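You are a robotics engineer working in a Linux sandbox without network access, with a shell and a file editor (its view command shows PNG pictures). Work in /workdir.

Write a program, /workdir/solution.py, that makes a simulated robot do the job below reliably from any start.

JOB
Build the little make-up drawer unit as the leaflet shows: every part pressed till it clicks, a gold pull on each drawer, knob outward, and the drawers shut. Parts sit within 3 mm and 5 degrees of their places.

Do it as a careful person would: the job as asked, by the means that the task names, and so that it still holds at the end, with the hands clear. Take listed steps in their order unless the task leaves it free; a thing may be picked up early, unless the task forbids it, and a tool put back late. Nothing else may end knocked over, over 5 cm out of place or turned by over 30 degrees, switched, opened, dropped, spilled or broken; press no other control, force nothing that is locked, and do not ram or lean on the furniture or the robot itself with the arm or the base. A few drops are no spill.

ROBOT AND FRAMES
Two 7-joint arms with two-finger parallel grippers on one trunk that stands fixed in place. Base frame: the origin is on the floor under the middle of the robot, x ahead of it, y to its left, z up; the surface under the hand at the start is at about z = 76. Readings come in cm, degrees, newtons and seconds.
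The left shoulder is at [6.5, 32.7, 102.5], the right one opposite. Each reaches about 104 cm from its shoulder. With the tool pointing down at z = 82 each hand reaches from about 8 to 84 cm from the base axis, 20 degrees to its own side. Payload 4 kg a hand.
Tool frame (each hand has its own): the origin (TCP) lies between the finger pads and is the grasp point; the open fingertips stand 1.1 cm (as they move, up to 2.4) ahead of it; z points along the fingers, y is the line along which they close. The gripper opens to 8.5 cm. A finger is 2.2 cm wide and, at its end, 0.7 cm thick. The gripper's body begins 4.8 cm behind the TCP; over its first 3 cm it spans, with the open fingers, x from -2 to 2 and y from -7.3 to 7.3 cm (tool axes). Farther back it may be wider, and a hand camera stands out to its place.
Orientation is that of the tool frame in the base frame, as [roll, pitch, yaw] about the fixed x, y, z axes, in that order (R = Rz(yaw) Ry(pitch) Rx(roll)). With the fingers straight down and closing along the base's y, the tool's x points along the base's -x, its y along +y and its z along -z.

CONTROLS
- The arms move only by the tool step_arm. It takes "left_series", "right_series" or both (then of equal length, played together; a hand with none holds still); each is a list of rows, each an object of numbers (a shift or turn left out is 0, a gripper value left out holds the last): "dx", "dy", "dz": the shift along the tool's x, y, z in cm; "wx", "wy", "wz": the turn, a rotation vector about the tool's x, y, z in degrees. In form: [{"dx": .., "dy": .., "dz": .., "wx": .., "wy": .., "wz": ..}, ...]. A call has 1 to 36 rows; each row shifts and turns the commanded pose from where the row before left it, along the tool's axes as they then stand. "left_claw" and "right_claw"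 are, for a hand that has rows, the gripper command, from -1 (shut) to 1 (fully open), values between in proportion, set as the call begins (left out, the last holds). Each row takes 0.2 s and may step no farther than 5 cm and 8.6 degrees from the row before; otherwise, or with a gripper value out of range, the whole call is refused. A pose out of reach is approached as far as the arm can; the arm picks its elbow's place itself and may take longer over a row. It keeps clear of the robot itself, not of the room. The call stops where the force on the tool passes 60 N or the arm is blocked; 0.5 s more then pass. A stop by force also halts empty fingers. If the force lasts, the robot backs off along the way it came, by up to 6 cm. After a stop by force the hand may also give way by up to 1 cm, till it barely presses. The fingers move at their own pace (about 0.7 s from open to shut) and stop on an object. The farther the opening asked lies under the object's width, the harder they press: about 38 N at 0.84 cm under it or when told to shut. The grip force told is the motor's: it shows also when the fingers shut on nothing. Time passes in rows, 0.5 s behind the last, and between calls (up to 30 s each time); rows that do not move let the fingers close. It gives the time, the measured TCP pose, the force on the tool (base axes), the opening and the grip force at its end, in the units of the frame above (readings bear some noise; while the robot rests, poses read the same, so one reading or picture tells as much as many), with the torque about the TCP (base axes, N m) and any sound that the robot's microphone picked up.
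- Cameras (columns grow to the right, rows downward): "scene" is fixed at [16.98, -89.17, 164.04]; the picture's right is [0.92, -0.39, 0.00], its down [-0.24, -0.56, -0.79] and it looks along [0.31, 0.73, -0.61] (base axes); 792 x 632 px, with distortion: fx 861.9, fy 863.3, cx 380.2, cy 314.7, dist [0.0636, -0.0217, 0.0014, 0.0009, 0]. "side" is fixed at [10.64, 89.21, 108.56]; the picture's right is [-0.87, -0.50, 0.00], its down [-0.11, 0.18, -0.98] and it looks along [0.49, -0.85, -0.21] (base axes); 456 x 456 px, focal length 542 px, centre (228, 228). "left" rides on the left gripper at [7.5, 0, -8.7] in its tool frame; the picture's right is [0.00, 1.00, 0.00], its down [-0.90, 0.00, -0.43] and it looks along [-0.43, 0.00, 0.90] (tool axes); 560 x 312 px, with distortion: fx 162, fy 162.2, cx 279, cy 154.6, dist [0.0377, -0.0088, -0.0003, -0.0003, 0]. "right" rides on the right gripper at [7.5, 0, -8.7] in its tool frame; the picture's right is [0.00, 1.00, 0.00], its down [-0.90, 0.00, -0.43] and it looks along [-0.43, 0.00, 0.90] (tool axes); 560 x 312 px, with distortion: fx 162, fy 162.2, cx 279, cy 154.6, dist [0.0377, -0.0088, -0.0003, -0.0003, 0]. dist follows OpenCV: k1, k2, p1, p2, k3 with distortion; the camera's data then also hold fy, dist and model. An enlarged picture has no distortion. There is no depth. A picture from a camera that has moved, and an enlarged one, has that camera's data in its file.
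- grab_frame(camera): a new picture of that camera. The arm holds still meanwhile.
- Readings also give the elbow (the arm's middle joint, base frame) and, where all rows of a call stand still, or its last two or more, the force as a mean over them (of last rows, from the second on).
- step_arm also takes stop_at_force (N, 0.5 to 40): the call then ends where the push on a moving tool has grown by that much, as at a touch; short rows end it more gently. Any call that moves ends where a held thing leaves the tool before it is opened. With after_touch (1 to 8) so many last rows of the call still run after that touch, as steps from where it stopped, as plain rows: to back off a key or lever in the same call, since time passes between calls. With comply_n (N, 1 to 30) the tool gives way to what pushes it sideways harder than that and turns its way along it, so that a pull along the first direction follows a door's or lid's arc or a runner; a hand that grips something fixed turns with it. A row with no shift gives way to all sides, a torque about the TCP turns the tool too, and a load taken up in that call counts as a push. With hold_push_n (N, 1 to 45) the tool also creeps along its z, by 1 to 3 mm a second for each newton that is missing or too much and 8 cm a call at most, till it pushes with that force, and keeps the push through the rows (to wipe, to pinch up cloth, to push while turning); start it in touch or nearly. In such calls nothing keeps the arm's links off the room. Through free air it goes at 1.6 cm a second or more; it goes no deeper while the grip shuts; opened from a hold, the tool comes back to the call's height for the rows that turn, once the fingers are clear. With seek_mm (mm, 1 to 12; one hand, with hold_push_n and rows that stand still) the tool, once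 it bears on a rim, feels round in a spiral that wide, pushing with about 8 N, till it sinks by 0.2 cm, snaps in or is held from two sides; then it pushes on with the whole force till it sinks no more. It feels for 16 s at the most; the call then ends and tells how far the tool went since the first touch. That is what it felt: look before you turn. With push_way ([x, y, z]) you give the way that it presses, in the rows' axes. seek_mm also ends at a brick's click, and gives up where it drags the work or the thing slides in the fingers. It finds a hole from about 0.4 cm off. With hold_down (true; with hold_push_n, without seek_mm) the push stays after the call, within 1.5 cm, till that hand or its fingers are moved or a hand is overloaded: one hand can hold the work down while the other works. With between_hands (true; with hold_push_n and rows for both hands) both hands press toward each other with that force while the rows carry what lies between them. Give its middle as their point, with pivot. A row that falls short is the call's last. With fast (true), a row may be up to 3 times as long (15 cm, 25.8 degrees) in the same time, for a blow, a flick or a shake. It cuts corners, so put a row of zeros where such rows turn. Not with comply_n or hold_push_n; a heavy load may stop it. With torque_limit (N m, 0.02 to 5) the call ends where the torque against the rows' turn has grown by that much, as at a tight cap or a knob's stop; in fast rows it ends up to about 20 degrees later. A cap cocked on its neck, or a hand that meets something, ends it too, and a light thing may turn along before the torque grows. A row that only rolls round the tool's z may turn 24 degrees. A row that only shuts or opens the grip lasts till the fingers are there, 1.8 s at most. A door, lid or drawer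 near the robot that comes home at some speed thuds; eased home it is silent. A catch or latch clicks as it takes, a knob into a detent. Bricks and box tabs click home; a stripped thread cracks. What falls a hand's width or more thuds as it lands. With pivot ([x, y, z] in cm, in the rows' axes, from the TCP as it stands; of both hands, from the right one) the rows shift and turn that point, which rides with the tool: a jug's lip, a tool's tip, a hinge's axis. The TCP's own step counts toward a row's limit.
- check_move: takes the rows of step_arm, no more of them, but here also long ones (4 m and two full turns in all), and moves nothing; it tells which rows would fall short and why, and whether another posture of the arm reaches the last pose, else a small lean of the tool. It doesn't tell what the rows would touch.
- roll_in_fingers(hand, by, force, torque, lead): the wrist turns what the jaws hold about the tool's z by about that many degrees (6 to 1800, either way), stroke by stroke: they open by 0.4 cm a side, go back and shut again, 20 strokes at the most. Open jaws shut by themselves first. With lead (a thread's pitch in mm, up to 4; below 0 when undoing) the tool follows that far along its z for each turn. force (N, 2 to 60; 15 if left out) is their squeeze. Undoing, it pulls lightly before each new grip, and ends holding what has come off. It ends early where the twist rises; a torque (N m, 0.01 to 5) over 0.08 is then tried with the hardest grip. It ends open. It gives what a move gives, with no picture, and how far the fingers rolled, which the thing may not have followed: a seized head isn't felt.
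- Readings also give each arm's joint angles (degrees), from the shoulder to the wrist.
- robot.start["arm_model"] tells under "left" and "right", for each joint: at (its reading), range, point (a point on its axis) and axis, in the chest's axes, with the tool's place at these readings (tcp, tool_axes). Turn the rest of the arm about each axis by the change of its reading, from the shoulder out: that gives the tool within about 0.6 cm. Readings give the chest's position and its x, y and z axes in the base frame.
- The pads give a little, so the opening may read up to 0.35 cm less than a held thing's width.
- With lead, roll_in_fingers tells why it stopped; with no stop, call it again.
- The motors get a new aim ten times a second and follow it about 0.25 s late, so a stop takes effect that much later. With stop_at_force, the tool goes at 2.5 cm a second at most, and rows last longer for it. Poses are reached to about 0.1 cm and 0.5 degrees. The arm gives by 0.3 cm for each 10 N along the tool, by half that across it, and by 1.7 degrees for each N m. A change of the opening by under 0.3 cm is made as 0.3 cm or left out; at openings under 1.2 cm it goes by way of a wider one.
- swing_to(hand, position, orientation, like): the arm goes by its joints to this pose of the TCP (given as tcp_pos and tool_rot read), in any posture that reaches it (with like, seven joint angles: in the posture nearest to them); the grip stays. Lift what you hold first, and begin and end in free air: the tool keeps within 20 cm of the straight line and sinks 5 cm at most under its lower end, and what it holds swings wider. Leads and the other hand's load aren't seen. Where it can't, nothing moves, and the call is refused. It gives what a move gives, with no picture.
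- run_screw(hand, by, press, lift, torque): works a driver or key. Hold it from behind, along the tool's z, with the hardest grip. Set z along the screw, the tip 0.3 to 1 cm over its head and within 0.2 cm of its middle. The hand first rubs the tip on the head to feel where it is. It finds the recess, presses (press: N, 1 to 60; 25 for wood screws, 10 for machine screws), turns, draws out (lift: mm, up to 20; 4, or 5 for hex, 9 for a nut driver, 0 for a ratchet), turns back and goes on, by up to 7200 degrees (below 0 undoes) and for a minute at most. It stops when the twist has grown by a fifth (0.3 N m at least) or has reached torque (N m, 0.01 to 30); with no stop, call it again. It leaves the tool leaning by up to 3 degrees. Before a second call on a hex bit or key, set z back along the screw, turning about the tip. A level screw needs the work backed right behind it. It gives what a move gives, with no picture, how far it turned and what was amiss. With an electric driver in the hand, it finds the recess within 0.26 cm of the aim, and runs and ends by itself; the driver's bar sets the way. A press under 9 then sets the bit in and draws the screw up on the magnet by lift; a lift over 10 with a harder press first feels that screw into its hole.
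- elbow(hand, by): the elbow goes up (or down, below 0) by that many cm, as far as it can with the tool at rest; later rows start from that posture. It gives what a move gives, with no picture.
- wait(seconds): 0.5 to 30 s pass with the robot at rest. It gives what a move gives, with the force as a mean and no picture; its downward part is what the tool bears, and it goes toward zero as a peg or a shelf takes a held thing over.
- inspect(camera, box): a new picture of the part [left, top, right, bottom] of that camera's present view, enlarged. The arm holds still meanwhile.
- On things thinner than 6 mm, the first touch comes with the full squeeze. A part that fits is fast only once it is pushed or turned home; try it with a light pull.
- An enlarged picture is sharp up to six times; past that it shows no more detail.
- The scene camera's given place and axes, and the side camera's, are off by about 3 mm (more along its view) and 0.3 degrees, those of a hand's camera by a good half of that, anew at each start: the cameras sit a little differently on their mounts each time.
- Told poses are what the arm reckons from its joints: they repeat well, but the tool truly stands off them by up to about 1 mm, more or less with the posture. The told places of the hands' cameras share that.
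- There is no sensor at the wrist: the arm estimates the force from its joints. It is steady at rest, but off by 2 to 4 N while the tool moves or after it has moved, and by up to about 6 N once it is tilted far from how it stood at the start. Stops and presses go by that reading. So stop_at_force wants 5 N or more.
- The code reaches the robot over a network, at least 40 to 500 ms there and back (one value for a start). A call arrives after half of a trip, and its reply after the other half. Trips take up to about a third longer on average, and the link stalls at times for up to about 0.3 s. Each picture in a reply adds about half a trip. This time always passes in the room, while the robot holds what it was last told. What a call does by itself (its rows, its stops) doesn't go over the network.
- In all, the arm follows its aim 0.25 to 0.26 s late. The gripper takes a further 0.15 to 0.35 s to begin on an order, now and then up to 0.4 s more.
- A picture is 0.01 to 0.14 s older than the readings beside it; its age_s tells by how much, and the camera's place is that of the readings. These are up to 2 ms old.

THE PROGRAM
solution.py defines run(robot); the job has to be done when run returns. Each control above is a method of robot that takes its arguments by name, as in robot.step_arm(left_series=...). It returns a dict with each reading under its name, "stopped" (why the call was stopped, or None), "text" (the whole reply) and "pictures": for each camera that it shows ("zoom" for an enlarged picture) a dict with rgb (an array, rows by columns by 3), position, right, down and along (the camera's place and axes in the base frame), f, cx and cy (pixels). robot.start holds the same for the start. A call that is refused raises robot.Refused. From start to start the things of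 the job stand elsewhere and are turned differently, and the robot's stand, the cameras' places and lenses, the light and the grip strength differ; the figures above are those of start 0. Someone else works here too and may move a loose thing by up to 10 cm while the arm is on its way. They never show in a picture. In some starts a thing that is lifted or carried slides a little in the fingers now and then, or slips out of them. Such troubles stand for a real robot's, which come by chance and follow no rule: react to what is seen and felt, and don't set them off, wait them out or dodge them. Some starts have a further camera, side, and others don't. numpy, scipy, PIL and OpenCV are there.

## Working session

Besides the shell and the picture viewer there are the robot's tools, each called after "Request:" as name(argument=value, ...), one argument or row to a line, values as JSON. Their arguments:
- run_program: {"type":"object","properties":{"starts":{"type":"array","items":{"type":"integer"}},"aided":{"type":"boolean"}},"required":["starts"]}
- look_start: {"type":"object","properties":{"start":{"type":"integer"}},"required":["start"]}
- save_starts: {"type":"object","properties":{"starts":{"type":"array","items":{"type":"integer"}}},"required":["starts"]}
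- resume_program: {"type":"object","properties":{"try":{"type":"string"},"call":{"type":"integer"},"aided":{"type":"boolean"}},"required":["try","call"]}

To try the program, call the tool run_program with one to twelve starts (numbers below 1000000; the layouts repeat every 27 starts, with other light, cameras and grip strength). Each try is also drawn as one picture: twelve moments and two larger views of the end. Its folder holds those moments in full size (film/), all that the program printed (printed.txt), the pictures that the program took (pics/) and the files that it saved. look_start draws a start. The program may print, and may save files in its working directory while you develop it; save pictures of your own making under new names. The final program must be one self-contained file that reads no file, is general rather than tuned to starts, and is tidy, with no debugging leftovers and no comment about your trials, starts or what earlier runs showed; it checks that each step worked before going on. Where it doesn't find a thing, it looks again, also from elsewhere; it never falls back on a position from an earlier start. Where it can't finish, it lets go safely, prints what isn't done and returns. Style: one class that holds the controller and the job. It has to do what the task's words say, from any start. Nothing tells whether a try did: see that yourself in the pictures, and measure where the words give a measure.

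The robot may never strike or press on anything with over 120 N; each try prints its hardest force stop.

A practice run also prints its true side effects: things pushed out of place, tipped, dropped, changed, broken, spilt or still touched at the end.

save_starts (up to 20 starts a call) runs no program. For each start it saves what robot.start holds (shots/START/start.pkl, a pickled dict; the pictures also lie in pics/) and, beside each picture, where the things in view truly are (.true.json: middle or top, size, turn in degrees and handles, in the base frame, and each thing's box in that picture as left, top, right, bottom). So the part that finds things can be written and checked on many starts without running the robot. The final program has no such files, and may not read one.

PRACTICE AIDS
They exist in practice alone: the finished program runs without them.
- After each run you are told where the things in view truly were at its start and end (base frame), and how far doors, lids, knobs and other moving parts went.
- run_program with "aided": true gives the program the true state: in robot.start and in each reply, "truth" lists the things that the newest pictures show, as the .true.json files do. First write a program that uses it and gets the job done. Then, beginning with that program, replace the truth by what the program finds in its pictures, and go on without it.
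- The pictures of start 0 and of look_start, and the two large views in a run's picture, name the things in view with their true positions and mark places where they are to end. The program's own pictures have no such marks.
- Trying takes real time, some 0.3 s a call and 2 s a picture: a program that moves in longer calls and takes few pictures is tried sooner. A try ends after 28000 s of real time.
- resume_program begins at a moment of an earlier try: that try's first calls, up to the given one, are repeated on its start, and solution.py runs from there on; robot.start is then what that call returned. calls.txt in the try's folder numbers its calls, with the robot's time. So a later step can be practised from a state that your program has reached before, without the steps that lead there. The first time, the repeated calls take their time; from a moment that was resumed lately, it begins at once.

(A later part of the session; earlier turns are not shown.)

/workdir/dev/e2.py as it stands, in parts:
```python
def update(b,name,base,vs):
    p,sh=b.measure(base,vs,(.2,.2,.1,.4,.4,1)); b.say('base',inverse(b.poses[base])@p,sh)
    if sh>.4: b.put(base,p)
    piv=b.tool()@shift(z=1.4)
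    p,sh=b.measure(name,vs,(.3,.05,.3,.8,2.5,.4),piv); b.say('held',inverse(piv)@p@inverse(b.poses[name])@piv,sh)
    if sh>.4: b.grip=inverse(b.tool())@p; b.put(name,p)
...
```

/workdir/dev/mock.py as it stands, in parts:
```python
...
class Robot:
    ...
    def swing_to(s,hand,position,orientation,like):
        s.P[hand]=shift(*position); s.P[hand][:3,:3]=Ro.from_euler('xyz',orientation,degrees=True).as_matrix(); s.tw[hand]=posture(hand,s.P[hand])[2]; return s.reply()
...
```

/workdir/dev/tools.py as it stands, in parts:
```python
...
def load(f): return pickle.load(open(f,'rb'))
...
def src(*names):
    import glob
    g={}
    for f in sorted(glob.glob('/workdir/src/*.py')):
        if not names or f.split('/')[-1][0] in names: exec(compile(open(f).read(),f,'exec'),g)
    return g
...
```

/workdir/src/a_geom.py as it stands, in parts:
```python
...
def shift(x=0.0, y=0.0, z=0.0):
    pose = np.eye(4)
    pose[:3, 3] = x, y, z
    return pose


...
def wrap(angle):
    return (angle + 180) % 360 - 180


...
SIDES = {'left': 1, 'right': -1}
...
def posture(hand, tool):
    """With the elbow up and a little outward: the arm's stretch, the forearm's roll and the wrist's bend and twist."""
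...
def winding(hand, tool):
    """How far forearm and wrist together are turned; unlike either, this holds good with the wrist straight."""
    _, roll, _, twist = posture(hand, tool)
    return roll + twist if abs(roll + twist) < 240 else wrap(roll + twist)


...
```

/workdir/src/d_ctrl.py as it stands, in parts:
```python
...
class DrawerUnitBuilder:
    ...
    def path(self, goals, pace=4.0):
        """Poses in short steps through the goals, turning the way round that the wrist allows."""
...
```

```bash
cd /workdir && sed -n 800,1085p src/d_ctrl.py
```

```text
        for aside in (0.15, 0.3):
            if self.height_over(dipped) > 0.18:
                self.follow(dipped, pose(-0.4, aside=aside), pose(-0.4, aside=-aside), dipped, pace=0.1)
        if self.height_over(dipped) > 0.22:
            return False
        sunk = pose(-joint.depth, 0.1, 0)
        self.follow(dipped, pose(-0.4, 0.1), pose(-0.55, 0.2, 0.4), pose(-0.6, 0.15, 0), sunk, pace=0.15)
        return self.height_over(seat) < 0.5

    def feel_in(self, seat, joint):
        """Lowers the held part straight into its seat, feeling round for the way in if it meets the rim."""
        self.creep([shift(z=joint.depth + height) @ seat for height in (1.0, 0.7, 0.45, 0.25)])
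        calm = self.force()
        self.nudge([0, 0, -0.85], pace=0.3)
        if self.height_over(seat) > joint.depth - 0.3:
            self.move(self.tool(), pace=0.5)
            self.move(rest=10, hold_push_n=15, seek_mm=3, push_way=(-self.tool()[2, :3]).tolist())
            self.aims[self.hand] = shift(z=-max(0, (self.force() - calm)[2]) / STIFFNESS) @ self.tool()
        return self.height_over(seat) < joint.depth - 0.3

    def press(self, limit, calm):
        """Presses straight down, harder and harder, till something clicks; then eases off."""
        for _ in range(3 + limit // 4):
            push = self.force() - calm
            if self.clicked or push[2] > limit:
                break
            self.nudge([*0.03 * push[:2], -0.45])
        self.note('pressed', self.force() - calm, self.clicked)
        self.move(self.tool(), pace=0.5)

    def lifts_along(self, base, seat):
        """Whether the base has come up with the held part, which is then fast in its seat."""
        root = self.root(base)
        (shape, others), views, resting = self.model(root), [self.look_at(root, margin=3)], self.poses[root]
        hanging = self.poses[self.load] @ inverse(self.poses[base] @ seat) @ resting
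        shares = [fit(views, shape, pose, (0.2, 0.2, 0.25, 1, 1, 1), None, others)[1] for pose in (resting, hanging)]
        self.note('lifts along', shares)
        return shares[1] > max(shares[0], 0.5)

    def mount(self, base, seat):
        """Puts the held part, which hovers near its seat in base, into that seat and presses it till it clicks."""
        name, root = self.load, self.root(base)
        joint, is_tray = JOINTS[kind_of(name)], name == 'tray'
        self.clicked = False

        def over(height):
            return self.poses[base] @ seat @ shift(*(0, 0, joint.depth + height) - 0.6 * joint.way) @ inverse(self.grip)

        for _ in range(5):
            if is_tray:
                self.go(shift(*1.7 * (self.poses[name] - self.tool())[:2, 3]) @ over(3), pace=2.0)
            self.sight(root, doubt=3)
            if effort(self.hand, over(0)) == np.inf:
                raise RuntimeError(f'the {kind_of(name)} has turned in the fingers')
            self.go(*[over(3)] * is_tray, over(1.3), pace=1.0)
            self.sight(root, covered=is_tray)
            calm = self.force()
            entered = (self.feel_in if kind_of(name) == 'pull' else self.hook_in)(self.poses[base] @ seat, joint)
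            if entered:
                self.press(joint.force, calm)
            if self.clicked or entered and is_tray:
                break
            pressed, seated = self.tool(), self.height_over(self.poses[base] @ seat) < 0.4
            self.go(shift(z=joint.depth + 2) @ pressed, pace=1.0)
            self.resync()
            if entered and (self.clicked or self.lifts_along(base, seat)):
                self.move(pressed, pace=0.5, stop_at_force=12)
                self.press(joint.force + 6, calm)
                break
            if seated and kind_of(name) == 'pull':
                self.grip, self.origin = self.grip @ OVER, self.origin @ OVER
                self.put(name, self.poses[name] @ OVER)
                raise RuntimeError('a pull does not click that way up')
        else:
            self.subject = root
            raise RuntimeError(f'the {kind_of(name)} does not go into its seat')
        self.note('MOUNTED', name, inverse(self.poses[base] @ seat) @ self.poses[name])
        self.let_go()
        self.attach(name, base, seat)
        self.correct(root, [self.look_at(root)], (0.25, 0.25, 0.05, 0.2, 0.2, 1.5))

    def fit_part(self, name, base, seat):
        if name in self.fitted:
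            return
        if not self.load:
            self.pick(name, self.plan_for(name, [self.poses[base] @ seat]))
        target, kind = self.poses[base] @ seat, kind_of(name)
        for _ in range(3):
            if name in RACKED and not self.grip_suits(target):
                self.hand_over(target)
        if name == 'back':
            x, y, _ = middle_of(name, inverse(target) @ self.poses[name])
            if x < -0.5 or not -14 < y < 3:
                self.travel(target @ shift(y=-14.5) @ BEHIND @ inverse(self.grip))
            self.go(target @ BEHIND @ inverse(self.grip), pace=2.0)
        else:
            self.travel(shift(z=JOINTS[kind].depth + MARGINS[kind] + 0.8) @ target @ inverse(self.grip))
        self.mount(base, seat)

    def fit_back(self):
        if not self.load:
            self.clear([(BACK_SPACE, self.poses['plinth'])])
        self.fit_part('back', 'plinth', BACK_SEAT)

    def fit_divider(self):
        if np.abs(self.outline('divider')[:, 2] - BOARD_HEIGHT - 0.15).max() < 0.6:
            self.drag_to_edge('divider')
        self.fit_part('divider', 'tray', DIVIDER_SEAT)

    def fit_tray(self):
        """Sets the tray on the panels and presses it home in its middle, where it cannot tip."""
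        self.fit_part('tray', 'plinth', TRAY_SEAT)
        if not self.clicked:
            tool = self.approach('tray', self.plan_for('tray', [self.poses['tray']], TRAY_POKES))
            self.go(tool, pace=1.5)
            calm = self.force()
            self.nudge([0, 0, -1.0])
            self.press(45, calm)
            self.go(tool, tool @ shift(z=-4.5), pace=1.5)
            self.resync()
        if not self.clicked:
            raise RuntimeError('the tray does not click')

    # ------------------------------------------------------------ the drawers

    def slide_in(self, name, seat):
        """Takes a drawer by its knob and slides it into the unit."""
        def pose(out):
            return self.poses['plinth'] @ seat @ shift(-out, 0, 0.13)

        plan = self.choose_grasp(name, [pose(0)], KNOB_GRASPS)
        if not plan:
            self.stand_at_apron(name)
        self.pick(name, plan or self.plan_for(name, [pose(0)], KNOB_GRASPS))
        self.travel(self.poses['plinth'] @ DRAWER_SEATS[0] @ shift(-12.5, 0, 0.13) @ inverse(self.grip))
        self.go(pose(12.5) @ inverse(self.grip), pace=2.0)
        for _ in range(4):
            self.sight('plinth', doubt=3)
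            self.go(pose(11) @ inverse(self.grip), pace=1.0)
            self.sight('plinth')
            self.creep([pose(out) for out in (10.7, 10.3, 10, 9.7)])
            self.follow(pose(9.7), pose(8.5), pace=0.3)
            self.sight('plinth', doubt=2)
            if (inverse(pose(0)) @ self.poses[name])[0, 3] > -9.0:
                break
            self.nudge(-3 * self.poses['plinth'][:3, 0], pace=1.0)
        else:
            raise RuntimeError('the drawer does not go in')
        self.go(pose(7) @ inverse(self.grip), pose(1.5) @ inverse(self.grip), pace=0.8)
        self.sight('plinth')
        self.creep([pose(out) @ shift(z=-0.08) for out in (0.9, 0.4, -0.1)])
        self.let_go()
        self.attach(name, 'plinth', seat)

    def stands_out(self, name):
        """How far a drawer stands out of the unit, as both hands see it from beside it."""
        self.park()
        gaps = []
        for hand in SIDES:
            view = self.look_at('plinth', hand=hand)
            seen = self.measure('plinth', [view], (0.3, 0.3, 0.25, 0.2, 0.2, 1))[0]
            pose, share = self.measure(name, [moved(view, self.poses['plinth'] @ inverse(seen))], (0.5, 0, 0, 0, 0, 0))
            gaps.append((share, -(inverse(self.poses[name]) @ pose)[0, 3]))
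        self.note('gaps', name, gaps)
        return np.average([gap for _, gap in gaps], weights=[share ** 4 + 1e-6 for share, _ in gaps])

    def shut(self, name):
        """Checks that a drawer is shut, and pushes it with the fingertips if it is not."""
        for _ in range(3):
            if self.stands_out(name) < 0.15:
                return
            tool = self.approach(name, self.plan_for(name, [self.poses[name]], DRAWER_POKES))
            self.go(tool, pace=1.5)
            self.nudge(2.15 * self.poses[name][:3, 0], pace=0.3, rest=2)
            self.go(tool, tool @ shift(z=-3), pace=1.0)
        raise RuntimeError('a drawer does not shut')

    def stand_at_apron(self, name):
        apron, spaces = level(self.poses['plinth']) @ APRON, [(APRON_SPACE, self.poses['plinth'])]
        self.clear(spaces, without=[name])
        distance, angle = gap_between(self.poses[name], apron)
        if distance > 1 or angle > 6:
            self.pick(name, self.plan_for(name, [apron], spaces=spaces))
            self.set_down(apron)

    def next_drawer(self):
        """Chooses the drawer to fit next, and stands it where it can get its pull if it has none."""
        def rank(name):
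            gap = room(self.bodies(name, self.poses[name]), [(APRON_SPACE, self.poses['plinth'])])
            return gap > 0, -len(self.family(name)), not self.is_bench(name, self.poses[name]), gap

        name = min(self.loose('drawer'), key=rank)
        if len(self.family(name)) == 1 and not self.is_bench(name, self.poses[name]):
            places = self.free_places(name, ())
            plan = self.choose_grasp(name, self.benches(name, places))
            if plan:
                self.pick(name, plan)
                self.set_down(plan.target)
            else:
                self.stand_at_apron(name)
        return name

    def fit_drawer(self, seat):
        """Gives a drawer its pull and slides it in."""
        name = next((n for n, (_, place) in self.fitted.items() if place is seat), None)
        if not name:
            name = self.next_drawer()
            spaces = [(APRON_SPACE, self.poses['plinth']), (KNOB_SPACE, self.poses[name])]
            if len(self.family(name)) == 1:
                pulls = sorted(self.loose('pull'), key=lambda n: room(self.bodies(n, self.poses[n]), spaces))
                pull = next((n for n in pulls if self.choose_grasp(n, [self.poses[name] @ PULL_SEAT])), pulls[0])
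                self.clear(spaces, without=[name, pull])
                self.fit_part(pull, name, PULL_SEAT)
            self.clear(spaces, without=[name])
            self.slide_in(name, seat)
        self.shut(name)

    # ------------------------------------------------------------ the whole job

    def recover(self, kinds):
        """After a setback: puts a held part of the given kinds back, backs off, and doubts the part concerned."""
        self.aims[self.hand] = self.tool()
        name = self.load
        if not name:
            self.let_go()
            self.park()
        elif kind_of(name) in kinds:
            if kind_of(name) == 'pull' and self.is_flipped():
                self.unwind()
            inside = room(self.bodies(name, self.poses[name]), self.things(without=self.family(name))) < 0.5
            if kind_of(name) == 'drawer' and inside:
                self.go(shift((self.poses['plinth'] @ APRON - self.poses[name])[0, 3]) @ self.tool(), pace=1.0)
            if kind_of(name) not in MOVABLE or not self.put_aside(name, [(APRON_SPACE, self.poses['plinth'])]):
                self.set_down(self.origin)
            self.doubt(name)
        if self.subject != self.load and self.subject in self.loose(*MARGINS):
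            self.doubt(self.subject)

    def carry_out(self, step, look_first):
        """Tries a step till it has worked. Tells what kept it from working, if it never did."""
        self.awkward, self.chosen = [], None
        for attempt in range(10):
            try:
                if attempt:
                    self.recover(MOVABLE if attempt < 2 else MARGINS)
                if (attempt or look_first) and not self.load:
                    self.survey()
                    self.right_fallen()
                step()
                return None
            except self.setbacks as setback:
                trouble = str(setback)
                self.note('SETBACK', trouble)
        return trouble

    def give_up(self):
        """Puts down what is held, if need be just where it is."""
        with suppress(*self.setbacks):
            self.recover(MARGINS)
        with suppress(*self.setbacks):
            if self.load:
                self.nudge([0, 0, BOARD_HEIGHT - self.tool()[2, 3]], stop_at_force=8)
                self.let_go()

    def build(self):
        steps = [('left side panel', partial(self.fit_part, 'side 1', 'plinth', SIDE_SEATS[0]), True),
                 ('right side panel', partial(self.fit_part, 'side 2', 'plinth', SIDE_SEATS[1]), False),
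                 ('back panel', self.fit_back, False),
                 *((f'{storey} drawer', partial(self.fit_drawer, seat), True)
                   for storey, seat in zip(('bottom', 'middle', 'top'), DRAWER_SEATS)),
                 ('top tray', self.fit_tray, True),
                 ('divider', self.fit_divider, False),
                 ('shutting the drawers', lambda: [self.shut(name) for name in DRAWERS], False)]
        self.ready_arms()
        for done, (label, step, look_first) in enumerate(steps):
            self.tag = label
            trouble = self.carry_out(step, look_first)
            if trouble:
                print(f'Stopped: {trouble}. Not done:', ', '.join(step[0] for step in steps[done:]))
                self.give_up()
                break
        with suppress(*self.setbacks):
            self.park()

    def note(self, *a):
        pass
```

```bash
cd /workdir && cat src/a_geom.py
```

```text
"""Builds the make-up drawer unit: panels, pulls, drawers, top tray and divider.

Lengths are in cm, angles in degrees, poses are 4 x 4 matrices in the base frame. The frame of a part has
x toward its back, y to its left and z up.
"""
import itertools
from collections import namedtuple
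from contextlib import suppress
from functools import partial
from types import SimpleNamespace as Record

import cv2
import numpy as np
from scipy import ndimage
from scipy.spatial.transform import Rotation


# ---------------------------------------------------------------- poses

def shift(x=0.0, y=0.0, z=0.0):
    pose = np.eye(4)
    pose[:3, 3] = x, y, z
    return pose


def turn(x=0.0, y=0.0, z=0.0):
    """The turn by a rotation vector."""
    pose = np.eye(4)
    pose[:3, :3] = cv2.Rodrigues(np.radians([x, y, z], dtype=float))[0]
    return pose


def inverse(pose):
    return np.linalg.inv(pose)


def place_of(pose):
    return pose[:3, 3]


def rotvec_of(pose):
    return Rotation.from_matrix(pose[:3, :3]).as_rotvec(degrees=True)


def yaw_of(pose):
    return np.degrees(np.arctan2(pose[1, 0] - pose[0, 1], pose[0, 0] + pose[1, 1]))


def tilt_of(pose):
    return np.degrees(np.arccos(np.clip(pose[2, 2], -1, 1)))


def level(pose):
    return shift(*place_of(pose)) @ turn(z=yaw_of(pose))


def carry(pose, points):
    return np.asarray(points, float) @ pose[:3, :3].T + pose[:3, 3]


def gap_between(a, b):
    """The distance and the angle between two poses."""
    return np.linalg.norm(place_of(a) - place_of(b)), np.linalg.norm(rotvec_of(inverse(a) @ b))


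def unit(v):
    return v / np.maximum(np.linalg.norm(v, axis=-1, keepdims=True), 1e-9)


def rows_through(poses):
    """The rows of a move that leads from each pose to the next."""
    steps = (inverse(a) @ b for a, b in zip(poses, poses[1:]))
    return [dict(zip(('dx', 'dy', 'dz', 'wx', 'wy', 'wz'), map(float, [*place_of(s), *rotvec_of(s)]))) for s in steps]


def first_of(items):
    return items[0]


def wrap(angle):
    return (angle + 180) % 360 - 180


DOWN = turn(y=180)
HALF_TURN = turn(z=180)
OVER = turn(x=180)


# ---------------------------------------------------------------- the kit

def mirrored(box):
    """A box (x0, x1, y0, y1, z0, z1) and its mirror image in y."""
    x0, x1, y0, y1, z0, z1 = box
    return [box, (x0, x1, -y1, -y0, z0, z1)]


def corners_of(boxes):
    return np.array([c for box in boxes for c in itertools.product(*np.reshape(box, (3, 2)))])


def clearance(boxes, pose, other_boxes, other_pose):
    """How far two sets of boxes are apart at least; negative where they overlap."""
    first, second = pose[:3, :3].T, other_pose[:3, :3].T
    crossed = np.cross(first[:, None], second).reshape(9, 3)
    axes = np.vstack([first, second, unit(crossed[np.linalg.norm(crossed, axis=1) > 0.02])])
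    (middles, radii), (other_middles, other_radii) = (
        (carry(p, b.mean(-1)) @ axes.T, (b[..., 1] - b[..., 0]) @ np.abs(axes @ p[:3, :3]).T / 2)
        for b, p in ((boxes, pose), (other_boxes, other_pose)))
    return (np.abs(middles[:, None] - other_middles) - radii[:, None] - other_radii).max(-1).min()


def room(movers, things):
    """The least clearance between two lists of boxes with their poses."""
    return min((clearance(*mover, *thing) for mover in movers for thing in things), default=np.inf)


def solid(boxes, density=5, bevel=0.02):
    """A union of boxes, with points along its edges and the normals of the two faces that meet there."""
    boxes = np.reshape(boxes, (-1, 3, 2)).astype(float)
    cuts = [np.unique(boxes[:, axis].round(4)) for axis in range(3)]
    middles = np.stack(np.meshgrid(*((c[1:] + c[:-1]) / 2 for c in cuts), indexing='ij'), -1)[..., None, :]
    filled = np.pad(((middles > boxes[..., 0]) & (middles < boxes[..., 1])).all(-1).any(-1), 1)
    rows = []
    for along in range(3):
        a, b = (along + 1) % 3, (along + 2) % 3
        cells = filled.transpose(a, b, along)
        for i, j in itertools.product(range(len(cuts[a])), range(len(cuts[b]))):
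            start = 0
            for kind, run in itertools.groupby(map(tuple, cells[i:i + 2, j:j + 2, 1:-1].reshape(4, -1).T)):
                end = start + len(list(run))
                low, high, start = cuts[along][start], cuts[along][end], end
                if sum(kind) not in (1, 3):
                    continue
                convex = sum(kind) == 1
                signs = (1 if convex else -1) * (1 - 2 * np.array(divmod(kind.index(convex), 2)))
                for t in np.linspace(low, high, int(density * np.sqrt(high - low)) + 3)[1:-1]:
                    axes = np.eye(3)[[a, b, along]]
                    rows.append((np.array([cuts[a][i], cuts[b][j], t]) @ axes, axes[2],
                                 signs[0] * axes[0], signs[1] * axes[1], convex))
    points, tangents, first, second, convex = map(np.array, zip(*rows))
    bounds = np.stack([boxes[..., 0].min(0), boxes[..., 1].max(0)], 1)
    return Record(boxes=boxes, bounds=bounds, corners=corners_of([bounds]), points=points, tangents=tangents,
                  normals=(first, second), convex=convex, bevel=bevel * convex)


def joined(shapes, poses):
    """One shape made of several that are turned by right angles at most."""
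    boxes = np.vstack([np.sort(carry(p, s.boxes.transpose(0, 2, 1)).transpose(0, 2, 1)) for s, p in zip(shapes, poses)])
    tangents, first, second = (np.vstack([v @ p[:3, :3].T for v, p in zip(vectors, poses)])
                               for vectors in zip(*((s.tangents, *s.normals) for s in shapes)))
    return Record(boxes=boxes, points=np.vstack([carry(p, s.points) for s, p in zip(shapes, poses)]), tangents=tangents,
                  normals=(first, second), convex=np.concatenate([s.convex for s in shapes]),
                  bevel=np.concatenate([s.bevel for s in shapes]))


SHAPES = {
    'plinth': solid([(-5.6, 5.6, -7, 7, 0, 0.6), (-5.6, 4.25, -5.45, 5.45, 0.6, 1.6), (-5.6, -5.15, -7, 7, 0.6, 1.6),
                     (3.95, 4.25, -7, 7, 0.6, 1.6), (4.85, 5.6, -7, 7, 0.6, 1.6),
                     *mirrored((-5.6, 5.6, 6.05, 7, 0.6, 1.6))], bevel=0),
    'side': solid([(-4.5, 4.5, -0.25, 0.25, 0, 12.2), (-4.5, 4.5, -0.64, 0.64, 4.27, 4.45),
                   (-4.5, 4.5, -0.64, 0.64, 7.77, 7.97)]),
    'back': solid([(-0.25, 0.25, -6, 6, 0, 12.2)]),
    'drawer': solid([(-4.7, 4.7, -5.4, 5.4, 0, 0.3), (4.4, 4.7, -5.4, 5.4, 0, 3), (-4.7, -4.4, -5.4, 5.4, 0, 1.4),
                     *mirrored((-4.7, -4.4, 0.65, 5.4, 0, 3)), *mirrored((-4.7, 4.7, 5.1, 5.4, 0, 3))]),
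    'pull': solid([(-1.075, 0.425, -1.2, 1.2, -0.8, 0.8), (0.425, 0.825, -0.6, 0.6, -0.8, 0.8),
                   (0.825, 1.075, -1.0, 1.0, -0.8, 0.8)], density=7, bevel=0.05),
    'tray': solid([(-5.6, 5.6, -7, 7, 0, 1.3), (-5.6, -5.2, -7, 7, 0, 3.2), (5.2, 5.6, -7, 7, 0, 5.2),
                   *mirrored((-5.6, 5.6, 6.6, 7, 0, 3.2)), *mirrored((-5.2, -4.6, 0.2, 0.5, 0, 3.2)),
                   *mirrored((4.6, 5.2, 0.2, 0.5, 0, 3.2))]),
    'divider': solid([(-5.15, 5.15, -0.15, 0.15, 0, 3.4)]),
    'rack': solid([(-3.2, 3.2, -1.1, 1.1, 0, 1.6)]),
    'board': solid([(-12.5, 12.5, -40, 40, -0.9, 0)]),
    'table': solid([(-60, 60, -90, 90, -5, 0)], density=0),
    'leaflet': solid([(0, 5, -22, 22, 0, 31)], density=0),
}


def kind_of(name):
    return name.split()[0]


def shape_of(name):
    return SHAPES[kind_of(name)]


def middle_of(name, pose=np.eye(4)):
    return carry(pose, shape_of(name).bounds.mean(1))


# ---------------------------------------------------------------- the hand and the arm

CAMERA_MOUNT = np.array([7.5, 0.0, -8.7])
CAMERA_AXES = np.array([[0, 1, 0], [-0.9029, 0, -0.4299], [-0.4299, 0, 0.9029]])
SHOULDERS = {'left': np.array([6.0, 33.0, 102.5]), 'right': np.array([6.0, -33.0, 102.5])}
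SIDES = {'left': 1, 'right': -1}
OTHER_HAND = {'left': 'right', 'right': 'left'}
UPPER_ARM, FOREARM, WRIST_TO_TCP, MAX_STRETCH = 42.1, 31.4, 30.95, 72.8
FULL_OPENING = 8.5


def fingertip(opening):
    """How far the fingertips stand ahead of the TCP."""
    return 2.4 - 5.715 + np.sqrt(5.715 ** 2 - (opening / 2 - 0.6) ** 2)


def pad_boxes(opening):
    half, tip = opening / 2, fingertip(opening)
    return mirrored((-1.1, 1.1, half, half + 0.7, tip - 3.75, tip))


def finger_boxes(opening):
    half, tip = opening / 2, fingertip(opening)
    return pad_boxes(opening) + mirrored((-0.8, 0.8, half + 0.7, half + 1.35, tip - 4.2, tip - 0.65))


def body_boxes(opening):
    half, tip = opening / 2, fingertip(opening)
    return [*mirrored((-1.8, 1.8, half, half + 3.3, tip - 6.2, tip - 3.9)),
            (-2, 2, -6.3 - opening / 8, 6.3 + opening / 8, -9, -4.8), (-3.8, 3.8, -4, 4, -30, -10),
            (-5.4, -2.7, -2.2, 2.2, -12, -8.2), (6.3, 10, -1.4, 1.4, -12.3, -8.2), (3, 7.5, -4.7, 4.7, -17.5, -14.5)]


def hand_boxes(opening):
    return np.reshape(finger_boxes(opening) + body_boxes(opening), (-1, 3, 2))


def hand_room(tool, width, play, things):
    """The room round the hand as it comes in to a grasp with that much play on either side."""
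    coming = [(hand_boxes(width + 2 * play), tool @ shift(z=-back)) for back in (0, 2, 4)]
    return room([*coming, (hand_boxes(width + 0.6), tool)], things)


def pad_outline():
    """The straight edges of the wide open pads, whose ends are rounded."""
    tip = fingertip(FULL_OPENING) - 0.25
    pads = solid(mirrored((-1.1, 1.1, 4.25, 4.93, tip - 3.5, tip)), density=15, bevel=0)
    (x, _, z), (_, across, lengthwise) = pads.points.T, np.abs(pads.tangents.T) > 0.5
    keep = lengthwise & (z < tip - 0.5) & (z > tip - 2.5) | across & (z > tip - 1) & (x > 0)
    return Record(boxes=pads.boxes, points=pads.points[keep], tangents=pads.tangents[keep],
                  normals=[n[keep] for n in pads.normals], convex=pads.convex[keep], bevel=pads.bevel[keep])


def posture(hand, tool):
    """With the elbow up and a little outward: the arm's stretch, the forearm's roll and the wrist's bend and twist."""
    axis = tool[:3, 2]
    arm = place_of(tool) - WRIST_TO_TCP * axis - SHOULDERS[hand]
    stretch = np.linalg.norm(arm)
    length, ahead = min(stretch, UPPER_ARM + FOREARM), unit(arm)
    outward = SIDES[hand] * unit(np.array([-ahead[1], ahead[0], 0]))
    elbow = 0.94 * unit(np.array([0, 0, 1]) - ahead[2] * ahead) + 0.34 * outward
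    part = (length ** 2 + FOREARM ** 2 - UPPER_ARM ** 2) / (2 * length)
    forearm, hinge = unit(part * ahead - np.sqrt(max(FOREARM ** 2 - part ** 2, 0)) * elbow), np.cross(ahead, elbow)
    x, y, z = forearm @ tool[:3, :3]
    return stretch, *np.degrees([np.arctan2(axis @ hinge, axis @ np.cross(forearm, hinge)),
                                 np.arccos(np.clip(z, -1, 1)), np.arctan2(y, x)])


def winding(hand, tool):
    """How far forearm and wrist together are turned; unlike either, this holds good with the wrist straight."""
    _, roll, _, twist = posture(hand, tool)
    return roll + twist if abs(roll + twist) < 240 else wrap(roll + twist)


def lean_and_heading(tool):
    """A tool's orientation as the lean of its axis from straight down (a rotation vector) and a turn about it."""
    axis = tool[:3, 2]
    lean = unit(np.array([axis[1], -axis[0], 0])) * np.degrees(np.arccos(np.clip(-axis[2], -1, 1)))
    return lean, yaw_of(turn(*-lean) @ tool @ DOWN)


def effort(hand, tool):
    """How awkward a pose is for an arm; infinite where it cannot take it."""
    if tool[2, 2] > -0.45:
        return np.inf
    stretch, roll, bend, twist = posture(hand, tool)
    if not (32 < stretch < MAX_STRETCH and 15 < bend < 112 and abs(twist) < 150):
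        return np.inf
    strains = [(stretch - 65) / 4, (abs(roll) - 80) / 15, (abs(twist) - 110) / 25, (bend - 95) / 12, (35 - bend) / 12]
    return np.sum(np.maximum(strains, 0) ** 2) + 2 * (1 + tool[2, 2])


def within_reach(hand, tool):
    """The pose, drawn in toward the shoulder as far as need be."""
    arm = place_of(tool) - WRIST_TO_TCP * tool[:3, 2] - SHOULDERS[hand]
    excess = np.linalg.norm(arm[:2]) - np.sqrt(max(MAX_STRETCH ** 2 - arm[2] ** 2, 0))
    return shift(*-max(excess, 0) * unit(arm[:2])) @ tool


# ---------------------------------------------------------------- grasps

# The tool's pose in the part's frame, the width between the pads, how little the grasp is liked, and how much
# farther the fingertips go to be sure of touching down.
Grasp = namedtuple('Grasp', 'pose width cost sink', defaults=[0.0])


def tips_at(frame, width, cost, depth=0.0, sink=0.0):
    """The grasp that comes down the frame's z and closes along its y, with the fingertips at depth under its origin."""
    return Grasp(frame @ DOWN @ shift(z=depth - fingertip(width)), width, cost, sink)


def pinches(frame, width, leans, room, cost=0.0):
    """Grasps on a wall whose upper edge runs along the frame's x, with room for the fingertips below that edge."""
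    grasps = []
    for lean, flip in itertools.product(leans, (0, 180)):
        sag = np.cos(np.radians(lean)) + 1.1 * abs(np.sin(np.radians(lean)))
        pads = frame @ shift(z=-min(1.0, room - sag)) @ turn(y=lean) @ turn(z=flip)
        grasps.append(tips_at(pads, width, cost + (lean / 40) ** 2, depth=1.0))
    return grasps


def wall_grasps(walls, offsets, width, room, leans=(0, -15, 15, -30, 30, -45, 45)):
    """Grasps along walls given as (x, y, z, yaw) of the middle of their upper edges."""
    return [grasp for *place, yaw in walls for offset in offsets for grasp in
            pinches(shift(*place) @ turn(z=yaw) @ shift(offset), width, leans, room, (offset / 4) ** 2)]


def pull_grasps():
    """Grasps on a pull from all sides, across any of its three pairs of faces."""
    pairs = [(shift(-0.85), 2.4, 0.5), (shift(-0.3), 2.4, 0.6), (turn(z=90), 2.15, 0.0), (turn(x=90), 1.6, 0.5)]
    return [tips_at(frame @ turn(y=angle) @ turn(z=flip), width, cost + 2 * (0.55 - depth), depth)
            for frame, width, cost in pairs for angle in range(0, 360, 15) for flip in (0, 180)
            for depth in (0.55, 0.25, -0.05)]


def edge_grasps(length, height, thickness, yaw=0):
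    """Grasps on all four edges of a panel."""
    edges = [(0, length, height), (90, height, length), (180, length, height), (270, height, length)]
    frames = [turn(z=yaw) @ shift(z=height / 2) @ turn(y=angle) @ shift(end * (along / 2 - 1.5), 0, across / 2)
              for angle, along, across in edges for end in (0, -1, 1)]
    return [grasp for frame in frames for grasp in pinches(frame, thickness, range(-60, 61, 20), 3)]


def face_grasps(height, width, stand_off, offsets):
    """Grasps from either face of a panel, across a band along it whose middle lies at that height."""
    return [tips_at(shift(offset, 0, height) @ turn(x=face) @ turn(z=flip), width, 2 + rank / 4, -stand_off, sink=0.5)
            for rank, offset in enumerate(offsets) for face in (90, -90) for flip in (0, 180)]


PULL_GRASPS = pull_grasps()
GRASPS = {
    'side': wall_grasps([(0, 0, 12.2, 0)], (0, -1.5, 1.5), 0.5, 3),
    'back': wall_grasps([(0, 0, 12.2, 90)], (0, -1, 1, -2, 2), 0.5, 2.2, range(-60, 61, 10)),
    'divider': wall_grasps([(0, 0, 3.4, 0)], (0, -2, 2), 0.3, 1.6),
    'drawer': wall_grasps([(0, 5.25, 3, 0), (0, -5.25, 3, 0), (4.55, 0, 3, 90), (-4.55, 0, 3, 90)],
                          (0, -2.6, 2.6), 0.3, 2.2),
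    'tray': wall_grasps([(0, 6.8, 3.2, 0), (0, -6.8, 3.2, 0)], (0, -2.5, 2.5), 0.4, 1.65)
    + wall_grasps([(5.4, 0, 5.2, 90)], (0, -3, 3), 0.4, 1.8),
    'pull': [grasp for grasp in PULL_GRASPS if tilt_of(grasp.pose) > 149],
}

# Grasps that only serve to lift a fallen panel, which the other hand then takes over.
LIFTS = {'side': edge_grasps(9, 12.2, 0.5) + face_grasps(6.12, 3.7, 0.55, (0, -1.5, 1.5, -3, 3)),
         'back': edge_grasps(12, 12.2, 0.5, 90),
         'divider': edge_grasps(10.3, 3.4, 0.3) + face_grasps(1.7, 3.4, -0.3, (-3, 3, -4, 4, -1.5, 1.5, 0))}
DIVIDER_DRAGS = face_grasps(1.7, 3.4, 0.3, (0, -1.5, 1.5, -3, 3, -4, 4))

KNOB_GRASPS = [tips_at(shift(-6.3, 0, 2.45) @ turn(y=-lean) @ HALF_TURN, 2.4, ((lean - 45) / 20) ** 2, depth=0.6)
               for lean in (35, 45, 55)]
DRAWER_POKES = [tips_at(shift(-8.3, 0, 2.2) @ turn(y=-lean) @ HALF_TURN @ shift(1.1), 0, ((lean - 45) / 20) ** 2)
                for lean in (35, 45, 55)]
TRAY_POKES = [tips_at(shift(0, 0, 2.3) @ turn(z=heading) @ turn(y=-lean) @ HALF_TURN, 0, (lean / 30) ** 2)
              for heading in (-40, 0, 40) for lean in (0, 10, 20, 30)]
```

```bash
cd /workdir && cat dev/wrist.py; cat dev/mock.py; cat dev/mock_all.sh; cat dev/mk.sh; cat dev/sum.sh; cat dev/e6.py; cat dev/final.py; ls -la /tmp/wrist.pkl
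```

```text
import sys; sys.path.insert(0,'/workdir/dev')
from tools import *
import glob,re
from scipy.spatial.transform import Rotation
g=src('a'); globals().update({k:g[k] for k in ('shift','unit','place_of','SHOULDERS','SIDES','WRIST_TO_TCP','UPPER_ARM','FOREARM','wrap','posture')})
np.set_printoptions(precision=0,suppress=True,linewidth=200)
def post(hand,tool):
    axis = tool[:3, 2]
    arm = place_of(tool) - WRIST_TO_TCP * axis - SHOULDERS[hand]
    stretch = np.linalg.norm(arm)
    length, ahead = min(stretch, UPPER_ARM + FOREARM), unit(arm)
    outward = SIDES[hand] * unit(np.array([-ahead[1], ahead[0], 0]))
    up = unit(np.array([0, 0, 1]) - ahead[2] * ahead)
    part = (length ** 2 + FOREARM ** 2 - UPPER_ARM ** 2) / (2 * length)
    elbow=0.94 * up + 0.34 * outward
    forearm = unit(part * ahead - np.sqrt(max(FOREARM ** 2 - part ** 2, 0)) * elbow)
    x, y, z = forearm @ tool[:3, :3]
    hinge=np.cross(elbow,ahead)
    roll=np.degrees(np.arctan2(axis@hinge, axis@np.cross(hinge,forearm)))
    return stretch, np.degrees(np.arccos(np.clip(z, -1, 1))), np.degrees(np.arctan2(y, x)),roll
rows=[]
for f in sorted(glob.glob('/workdir/runs/019_start*/log.txt')+glob.glob('/workdir/runs/02[4-6]_start*/log.txt')+glob.glob('/workdir/runs/030_start*/log.txt')):
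    for l in open(f):
        m=re.match(r'  #(\d+) ([lr]) t=.* p=\[([^]]*)\] r=\[([^]]*)\].* q=\[([^]]*)\]',l)
        if m:
            p,r,q=[np.array(m[k].split(','),float) for k in (3,4,5)]; T=shift(*p); T[:3,:3]=Rotation.from_euler('xyz',r,degrees=True).as_matrix()
            h={'l':'left','r':'right'}[m[2]]; rows.append((f.split('/')[-2],int(m[1]),h,q,np.array(post(h,T)),p,r))
for h in SIDES:
    Q=np.array([r[3] for r in rows if r[2]==h]); P=np.array([r[4] for r in rows if r[2]==h]); ok=(Q[:,5]>25)&(abs(Q[:,4])<80)
    print(h,len(Q),'corr twist',np.corrcoef(Q[ok,6],P[ok,2])[0,1].round(2),'roll',np.corrcoef(Q[ok,4],P[ok,3])[0,1].round(2))
    for a in (1,-1):
        for b in (1,-1):
            for c in (1,-1):
                e=wrap(Q[:,6]+a*Q[:,4]-b*(P[:,2]+c*P[:,3])); 
                if np.percentile(abs(e),90)<45: print('  q6+%d q4 = %d (twist+%d roll): err pct'%(a,b,c),np.percentile(e,[0,1,10,50,90,99,100]))
print('first flips / large rolls')
last={}
for r in rows:
    bad=abs(r[3][4])>95 or r[3][5]<-40
    if bad and not last.get((r[0],r[2])): print(r[0],r[1],r[2],'q',r[3],'model',r[4],'p',r[5],'r',r[6])
    last[r[0],r[2]]=bad
pickle.dump(rows,open('/tmp/wrist.pkl','wb'))
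"""kinematic mock with blank pictures: python3 mock.py START"""
import sys,os,pickle,runpy,time,numpy as np
sys.path.insert(0,'/workdir/dev')
from tools import things,src
from scipy.spatial.transform import Rotation as Ro
g=src('a'); globals().update({k:v for k,v in g.items() if not k.startswith('__')})
class Robot:
    class Refused(Exception): pass
    def __init__(s,n):
        s.start=pickle.load(open(f'/workdir/shots/{n}/start.pkl','rb')); s.truth=things(n)
        if not any('plinth' in t['name'] for t in s.truth):
            b=[t for t in s.truth if 'back panel' in t['name']][0]['centre']
            s.truth.append(dict(name='cream plinth',centre=[b[0]-1.7,b[1]+19.5,77.7],yaw=-90,tilt=0))
        s.start['truth']=s.truth; s.t=0; s.P={}; s.w={}; s.tw={}
        for h in SIDES:
            s.P[h]=shift(*s.start[h+'_tcp_pos']); s.P[h][:3,:3]=Ro.from_euler('xyz',s.start[h+'_tool_rot'],degrees=True).as_matrix(); s.w[h]=8.5; s.tw[h]=posture(h,s.P[h])[2]
    def reply(s,**k):
        r=dict(time=round(s.t,1),text='',stopped=None,pictures={},truth=s.truth)
        for h in SIDES:
            r.update({h+'_tcp_pos':s.P[h][:3,3].round(2).tolist(),h+'_tool_rot':Ro.from_matrix(s.P[h][:3,:3]).as_euler('xyz',degrees=True).round(1).tolist(),h+'_width':s.w[h],h+'_ft_force':[0,0,0],h+'_joint angles':[-5,15,-25,95,5,70,-SIDES[h]*s.tw[h]]})
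        r.update(k); return r
    def step_arm(s,**k):
        for h in SIDES:
            rows=k.get(h+'_series')
            if not rows: continue
            assert len(rows)<=36
            if h+'_claw' in k:
                w=(k[h+'_claw']+1)*4.25; f=sys._getframe(); s.w[h]=w
                while f and f.f_code.co_name!='take': f=f.f_back
                if f and w<.01: s.w[h]=f.f_locals['plan'].grasp.width
            for r in rows:
                d=[r[a] for a in('dx','dy','dz')]; w=[r[a] for a in('wx','wy','wz')]
                assert np.linalg.norm(d)<=5 and np.linalg.norm(w)<=8.6,(d,w)
                s.P[h]=s.P[h]@shift(*d)@turn(*w); s.t+=.2
                st,bend,tw=posture(h,s.P[h]); s.tw[h]+=wrap(tw-s.tw[h])
                if st>73.3 or abs(s.tw[h])>165 or bend>118 or bend<12:
                    if s.t>getattr(s,'last',-99)+20: print('posture!',h,round(s.t),np.round([st,bend,s.tw[h]]))
                    s.last=s.t
        s.t+=.5; return s.reply(text='heard: snap')
    def swing_to(s,hand,position,orientation,like):
        s.P[hand]=shift(*position); s.P[hand][:3,:3]=Ro.from_euler('xyz',orientation,degrees=True).as_matrix(); s.tw[hand]=posture(hand,s.P[hand])[2]; return s.reply()
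    def inspect(s,camera,box):
        P=s.P[camera]; A=CAMERA_AXES@P[:3,:3].T; k=560/(box[2]-box[0])
        return s.reply(pictures={'zoom':dict(rgb=np.zeros((312,560,3),np.uint8),position=carry(P,CAMERA_MOUNT),right=A[0],down=A[1],along=A[2],f=162*k,cx=(279-box[0])*k,cy=(154.6-box[1])*k)})
D=os.environ.get('MOCKDIR','/tmp/mock'); os.makedirs(D,exist_ok=True); os.chdir(D)
for n in sys.argv[1:]:
    os.environ['START']=n; r=Robot(int(n)); t=time.time(); G={}; exec(compile(open('/workdir/solution.py').read(),'solution.py','exec'),G); G['fit']=lambda v,s,p,*a,**k:(p,1.0); r.G=G; G['run'](r); print('start',n,'done',round(r.t),round(time.time()-t,1))
    os.system("grep -h -A42 -E 'Traceback' log.txt | tail -3 | grep -v SystemError | grep Error; grep -E 'PLAN|SETBACK' log.txt | sed -E 's/PLAN (.)[a-z]+ ?([0-9]?) (.)[a-z]+ ([0-9.]+).*/\\1\\2\\3:\\4/' | tr '\\n' ' '; echo")
#!/bin/bash
cd /workdir; bash dev/mk.sh dev/m1.py
(MOCKDIR=/tmp/mock1 python3 -u dev/mock.py $1 > /tmp/m1.txt 2>&1) & (MOCKDIR=/tmp/mock2 python3 -u dev/mock.py $2 > /tmp/m2.txt 2>&1); wait; cat /tmp/m1.txt /tmp/m2.txt | cut -c1-330
#!/bin/bash
# usage: mk.sh experiment.py
cd /workdir; cat src/[a-y]*.py dev/rec.py $1 > solution.py; python3 -m py_compile solution.py
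#!/bin/bash
# sum.sh RUN : setbacks per start
for d in /workdir/runs/$1_start*; do echo "== ${d##*/} $(grep -c MOUNTED $d/log.txt) mounted; seeks $(grep -c seek_mm $d/log.txt); $(tail -1 $d/log.txt | cut -c1-60)"; grep -nE '^(SETBACK|lost|Traceback|pressed.*False)|thud|left the tool' $d/log.txt | sed -E 's/ p=.*q=\[[^]]*\]//' | cut -c1-${2:-110} | grep -vE 'pressed \[ ?-?[0-9.]+ +-?[0-9.]+ +[0-9]\.[0-9]? *\] False'; done

def main(b):
    b.tag='cal'; b.build(); b.tag='end'
    for h in SIDES: b.look_at('plinth',hand=h)
    b.say('DONE',_tm.process_time())
import re,glob,sys
s=''.join(open(f).read() for f in sorted(glob.glob('/workdir/src/[a-y]*.py')))
s=re.sub(r"\n    def note\(self, \*a\):\n        pass\n?","",s)
s=re.sub(r"^ *(if tries >= 2000: )?self\.note\(.*\n","",s,flags=re.M)
s=re.sub(r"^ *self\.tag = .*\n","",s,flags=re.M)
s=s.replace("        found, share = fit(views, shape, pose, spread, pivot, others, tries)\n        frame = pose if pivot is None else pivot\n        return found, share\n","        return fit(views, shape, pose, spread, pivot, others, tries)\n")
s=s.replace("for done, (label, step, look_first)","for done, (_, step, look_first)")
s=re.sub(r"\n+(# -{60,} )",lambda m:"\n\n\n"+m.group(1),s)
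s=s.rstrip()+"\n\n\ndef run(robot):\n    DrawerUnitBuilder(robot).build()\n"
assert 'note' not in s and 'self.tag' not in s
open('/workdir/solution.py','w').write(s); compile(s,'solution.py','exec')
print(len(s.splitlines()),'lines; long:',[i+1 for i,l in enumerate(s.splitlines()) if len(l)>120])
-rw-r--r-- 1 agent agent 3457933 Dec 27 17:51 /tmp/wrist.pkl
```

```bash
cd /workdir && cat > /tmp/chk.py <<'E'
import sys; sys.path.insert(0,'/workdir/dev')
from tools import *
from scipy.spatial.transform import Rotation
g=src('a'); globals().update({k:g[k] for k in ('shift','SIDES','wrap','posture','winding')})
rows=pickle.load(open('/tmp/wrist.pkl','rb'))
for h in SIDES:
    E=[];R=[]
    for run,n,hh,q,P,p,r in rows:
        if hh!=h: continue
        T=shift(*p); T[:3,:3]=Rotation.from_euler('xyz',r,degrees=True).as_matrix()
        w=winding(h,T); E.append(w+SIDES[h]*(q[4]+q[6])); R.append((posture(h,T)[1],-SIDES[h]*q[4],q[5]))
    E=np.array(E);R=np.array(R); ok=R[:,2]>25
    print(h,len(E),np.percentile(E,[0,.1,1,10,50,90,99,99.9,100]).round(), 'n>120:',(abs(E)>120).sum(),'corr roll',np.corrcoef(R[ok,0],R[ok,1])[0,1].round(2))
E
python3 /tmp/chk.py; cat dev/rec.py; cat dev/m1.py
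```

```text
left 6232 [-397. -390.  -29.  -12.    1.   10.   21.   29.   38.] n>120: 16 corr roll 0.55
right 6229 [-42. -29. -25.  -6.   3.  16.  37.  54. 377.] n>120: 3 corr roll 0.56


import pickle as _pk, time as _tm
np.set_printoptions(precision=2,suppress=True,linewidth=200)
def P6(p): return np.array([*place_of(p),*rotvec_of(p)])
class Dev(DrawerUnitBuilder):
    tag=''
    def __init__(s, robot):
        s.log=open('log.txt','w',buffering=1); s.nv=0; s.nc=0
        super().__init__(robot); s.truth=list(robot.start.get('truth') or [])
    def say(s,*a): print(*[P6(x) if isinstance(x,np.ndarray) and x.shape==(4,4) else round(x,2) if isinstance(x,float) else x for x in a],file=s.log)
    note=say
    def call(s,control,**k):
        r=super().call(control,**k); s.nc+=1; h=s.hand
        if control!='inspect' and h:
            extra=[l for l in r['text'].split('\n') if l and not l.startswith(('time','left_','right_','chest','left joints','right joints','stopped'))]
            o={a:b for a,b in k.items() if 'series' not in a and control=='step_arm'}
            s.say(f"  #{s.nc} {h[0]} t={r['time']} n={len(k.get(h+'_series',[]))} {o or ''} p={r[h+'_tcp_pos']} r={r[h+'_tool_rot']} F={r[h+'_ft_force']} w={r[h+'_width']} q={np.round(r[h+'_joint angles']).astype(int).tolist()}", (r['stopped'] or '')[:120], extra or '')
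        return r
    def look(s, points, margin=1.0, hand=None):
        v=super().look(points, margin, hand); hand=hand or s.hand
        d={a:b for a,b in vars(v).items() if a!='tones'}; d.update(tag=s.tag,hand=hand,worker=s.hand,told=s.tool(hand),opening=s.opening(hand),truth=s.readings.get('truth'),poses=dict(s.poses),load=s.load,grip=s.grip,bases={k:v[0] for k,v in s.fitted.items()})
        _pk.dump(d,open('v%03d.pkl'%s.nv,'wb')); s.say(f'  #{s.nc} view {s.nv} {hand[0]} {s.tag}'); s.nv+=1; return v

def run(robot):
    import traceback
    b=Dev(robot)
    try: main(b)
    except Exception: b.say(traceback.format_exc()); print('EXC')

import os
def stub_survey(b):
    if 'board' not in b.poses:
        T=b.truth; bd=[t for t in T if 'kit board' in t['name']][0]['centre']; board=shift(bd[0],bd[1],76.9)
        b.poses.update({name: board @ place for name, place in {**FIXTURES, **RACKED}.items()})
        b.poses.update({'rack ' + name: b.poses[name] @ turn(z=90 * (name == 'back')) for name in RACKED})
        b.parks = {hand: board @ shift(-24, 38 * side, 29) @ turn(x=-20 * side) @ turn(z=70 * side - 180) @ DOWN for hand, side in SIDES.items()}
        cnt={}
        for t in T:
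            k={'pink drawer':'drawer','gold drawer pull':'pull','cream top tray':'tray','cream plinth':'plinth'}.get(t['name'])
            if not k: continue
            cnt[k]=cnt.get(k,0)+1; n=k if k in('tray','plinth') else f'{k} {cnt[k]}'
            x,y,z=t['centre']; p=shift(x,y,76.9+0.8*(k=='pull'))@turn(z=t['yaw']+90)
            if k=='pull' and t['tilt']>5:
                ax=np.cross((0,0,1),unit(way_out(p,board))); p=shift(x,y,z)@turn(*t['tilt']*ax)@turn(z=t['yaw']+90)
            elif k=='pull' and os.environ.get('FLIP'): p=p@OVER
            b.poses[n]=p
    for n in list(b.former): b.put(n,b.former.pop(n))
def main(b):
    b.survey=lambda: stub_survey(b)
    b.build()
_note=Dev.note
def note(s,*a):
    _note(s,*a)
    if a[0]=='PLAN': s.plans=getattr(s,'plans',[])+[(a[1],dict(s.poses))]
    if a[0]=='SETBACK':
        import traceback
        _pk.dump(s.plans+[('fail',dict(s.poses))],open('/tmp/fail_%s.pkl'%os.environ.get('START'),'wb'))
        print(' < '.join(f.name+':'+f.line[:40] for f in traceback.extract_tb(__import__('sys').exc_info()[2])[::-1])); raise SystemError
Dev.note=note
_wr=within_reach; _seen=set()
def within_reach(hand,tool):
    out=_wr(hand,tool); d=np.linalg.norm(out[:3,3]-tool[:3,3])
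    if d>0.15:
        f=__import__('sys')._getframe(); names=[]
        while f: names.append(f.f_code.co_name); f=f.f_back
        key=tuple(n for n in names[2:6] if n not in('move','go'))
        if 'travel' not in names and (key,round(d)) not in _seen: _seen.add((key,round(d))); print('DRAWN',key,round(d,2))
    return out
```

```bash
cd /workdir && python3 - <<'E'
s=open('dev/mock.py').read()
s=s.replace("s.tw[h]=posture(h,s.P[h])[2]","s.tw[h]=winding(h,s.P[h])").replace("s.tw[hand]=posture(hand,s.P[hand])[2]","s.tw[hand]=winding(hand,s.P[hand])")
s=s.replace("st,bend,tw=posture(h,s.P[h]); s.tw[h]+=wrap(tw-s.tw[h])","st,roll,bend,tw=posture(h,s.P[h]); s.tw[h]+=wrap(roll+tw-s.tw[h])")
s=s.replace("abs(s.tw[h])>165","abs(s.tw[h])>200")
s=s.replace("[-5,15,-25,95,5,70,-SIDES[h]*s.tw[h]]","[-5,15,-25,95,0,70,-SIDES[h]*s.tw[h]]")
s=s.replace("    def swing_to(","    def check_move(s,**k):\n        for h in SIDES:\n            if h+'_series' in k: assert 1<=len(k[h+'_series'])<=36,len(k[h+'_series'])\n        return dict(text='every row is in reach')\n    def swing_to(")
s=s.replace("orientation,like):\n","orientation,like):\n        print('swing',hand,round(s.t),round(s.tw[hand]))\n")
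open('dev/mock.py','w').write(s)
E
timeout 560 bash dev/mock_all.sh "2 12 15" "16 17 24"
```

```text
swing left 1 -169
swing right 3 165
start 2 done 421 15.9
s1r:0.82 s2r:0.28 br:8.32 d1r:0.33 p3r:0.4 p2r:4.84 d1l:2.17 p3l:0.2 d2l:1.37 d3l:0.0 p1l:0.0 d3l:5.49 tr:0.87 dr:1.88 
swing left 0 -172
swing right 2 161
start 12 done 441 13.0
s1r:1.39 s2r:0.42 br:3.72 d1r:0.19 p3l:0.5 d1l:1.41 p1l:0.0 d2r:2.26 d3l:0.58 p2r:5.06 p2l:0.5 d3l:11.75 tl:0.28 dr:3.76 
swing left 0 -159
swing right 2 164
start 15 done 440 16.5
s1r:0.51 s2r:0.28 br:2.58 d1r:0.38 p1l:0.55 p3l:0.0 d1l:1.71 p1l:0.0 d2r:1.47 d3l:0.5 p2l:1.92 d3l:0.31 d3l:1.5 tr:0.78 dr:1.68 
swing left 0 -168
swing right 1 155
posture! right 305 [48. 11. 93.]
start 16 done 453 19.7
s1r:0.28 s2r:0.19 br:2.03 d1r:0.02 tr:0.04 p3l:1.26 d1l:0.97 p1l:0.0 d2l:1.36 d3l:0.09 p2r:5.91 p2l:0.5 d3l:5.01 tr:0.78 dr:1.56 
swing left 2 -164
swing right 3 169
start 17 done 423 14.2
s1r:0.28 s2r:0.19 br:2.03 d1r:0.0 p3l:0.57 d1l:1.03 d2l:0.08 p2l:0.02 d2r:1.77 d3l:0.56 p1l:2.0 d3l:4.57 tr:1.07 dr:1.56 
swing left 1 -168
swing right 1 -136
start 24 done 477 25.3
s1r:0.28 s2r:0.0 br:0.55 d1r:0.0 p3r:0.6 p1l:0.84 d1r:3.15 p3l:0.5 d2r:1.65 d3l:0.5 p2l:1.4 p2r:9.61 p2l:0.54 d3l:7.58 tr:0.78 dr:1.32 
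```

```bash
cd /workdir && bash dev/mk.sh dev/e6.py
```

```text
(no output)
```

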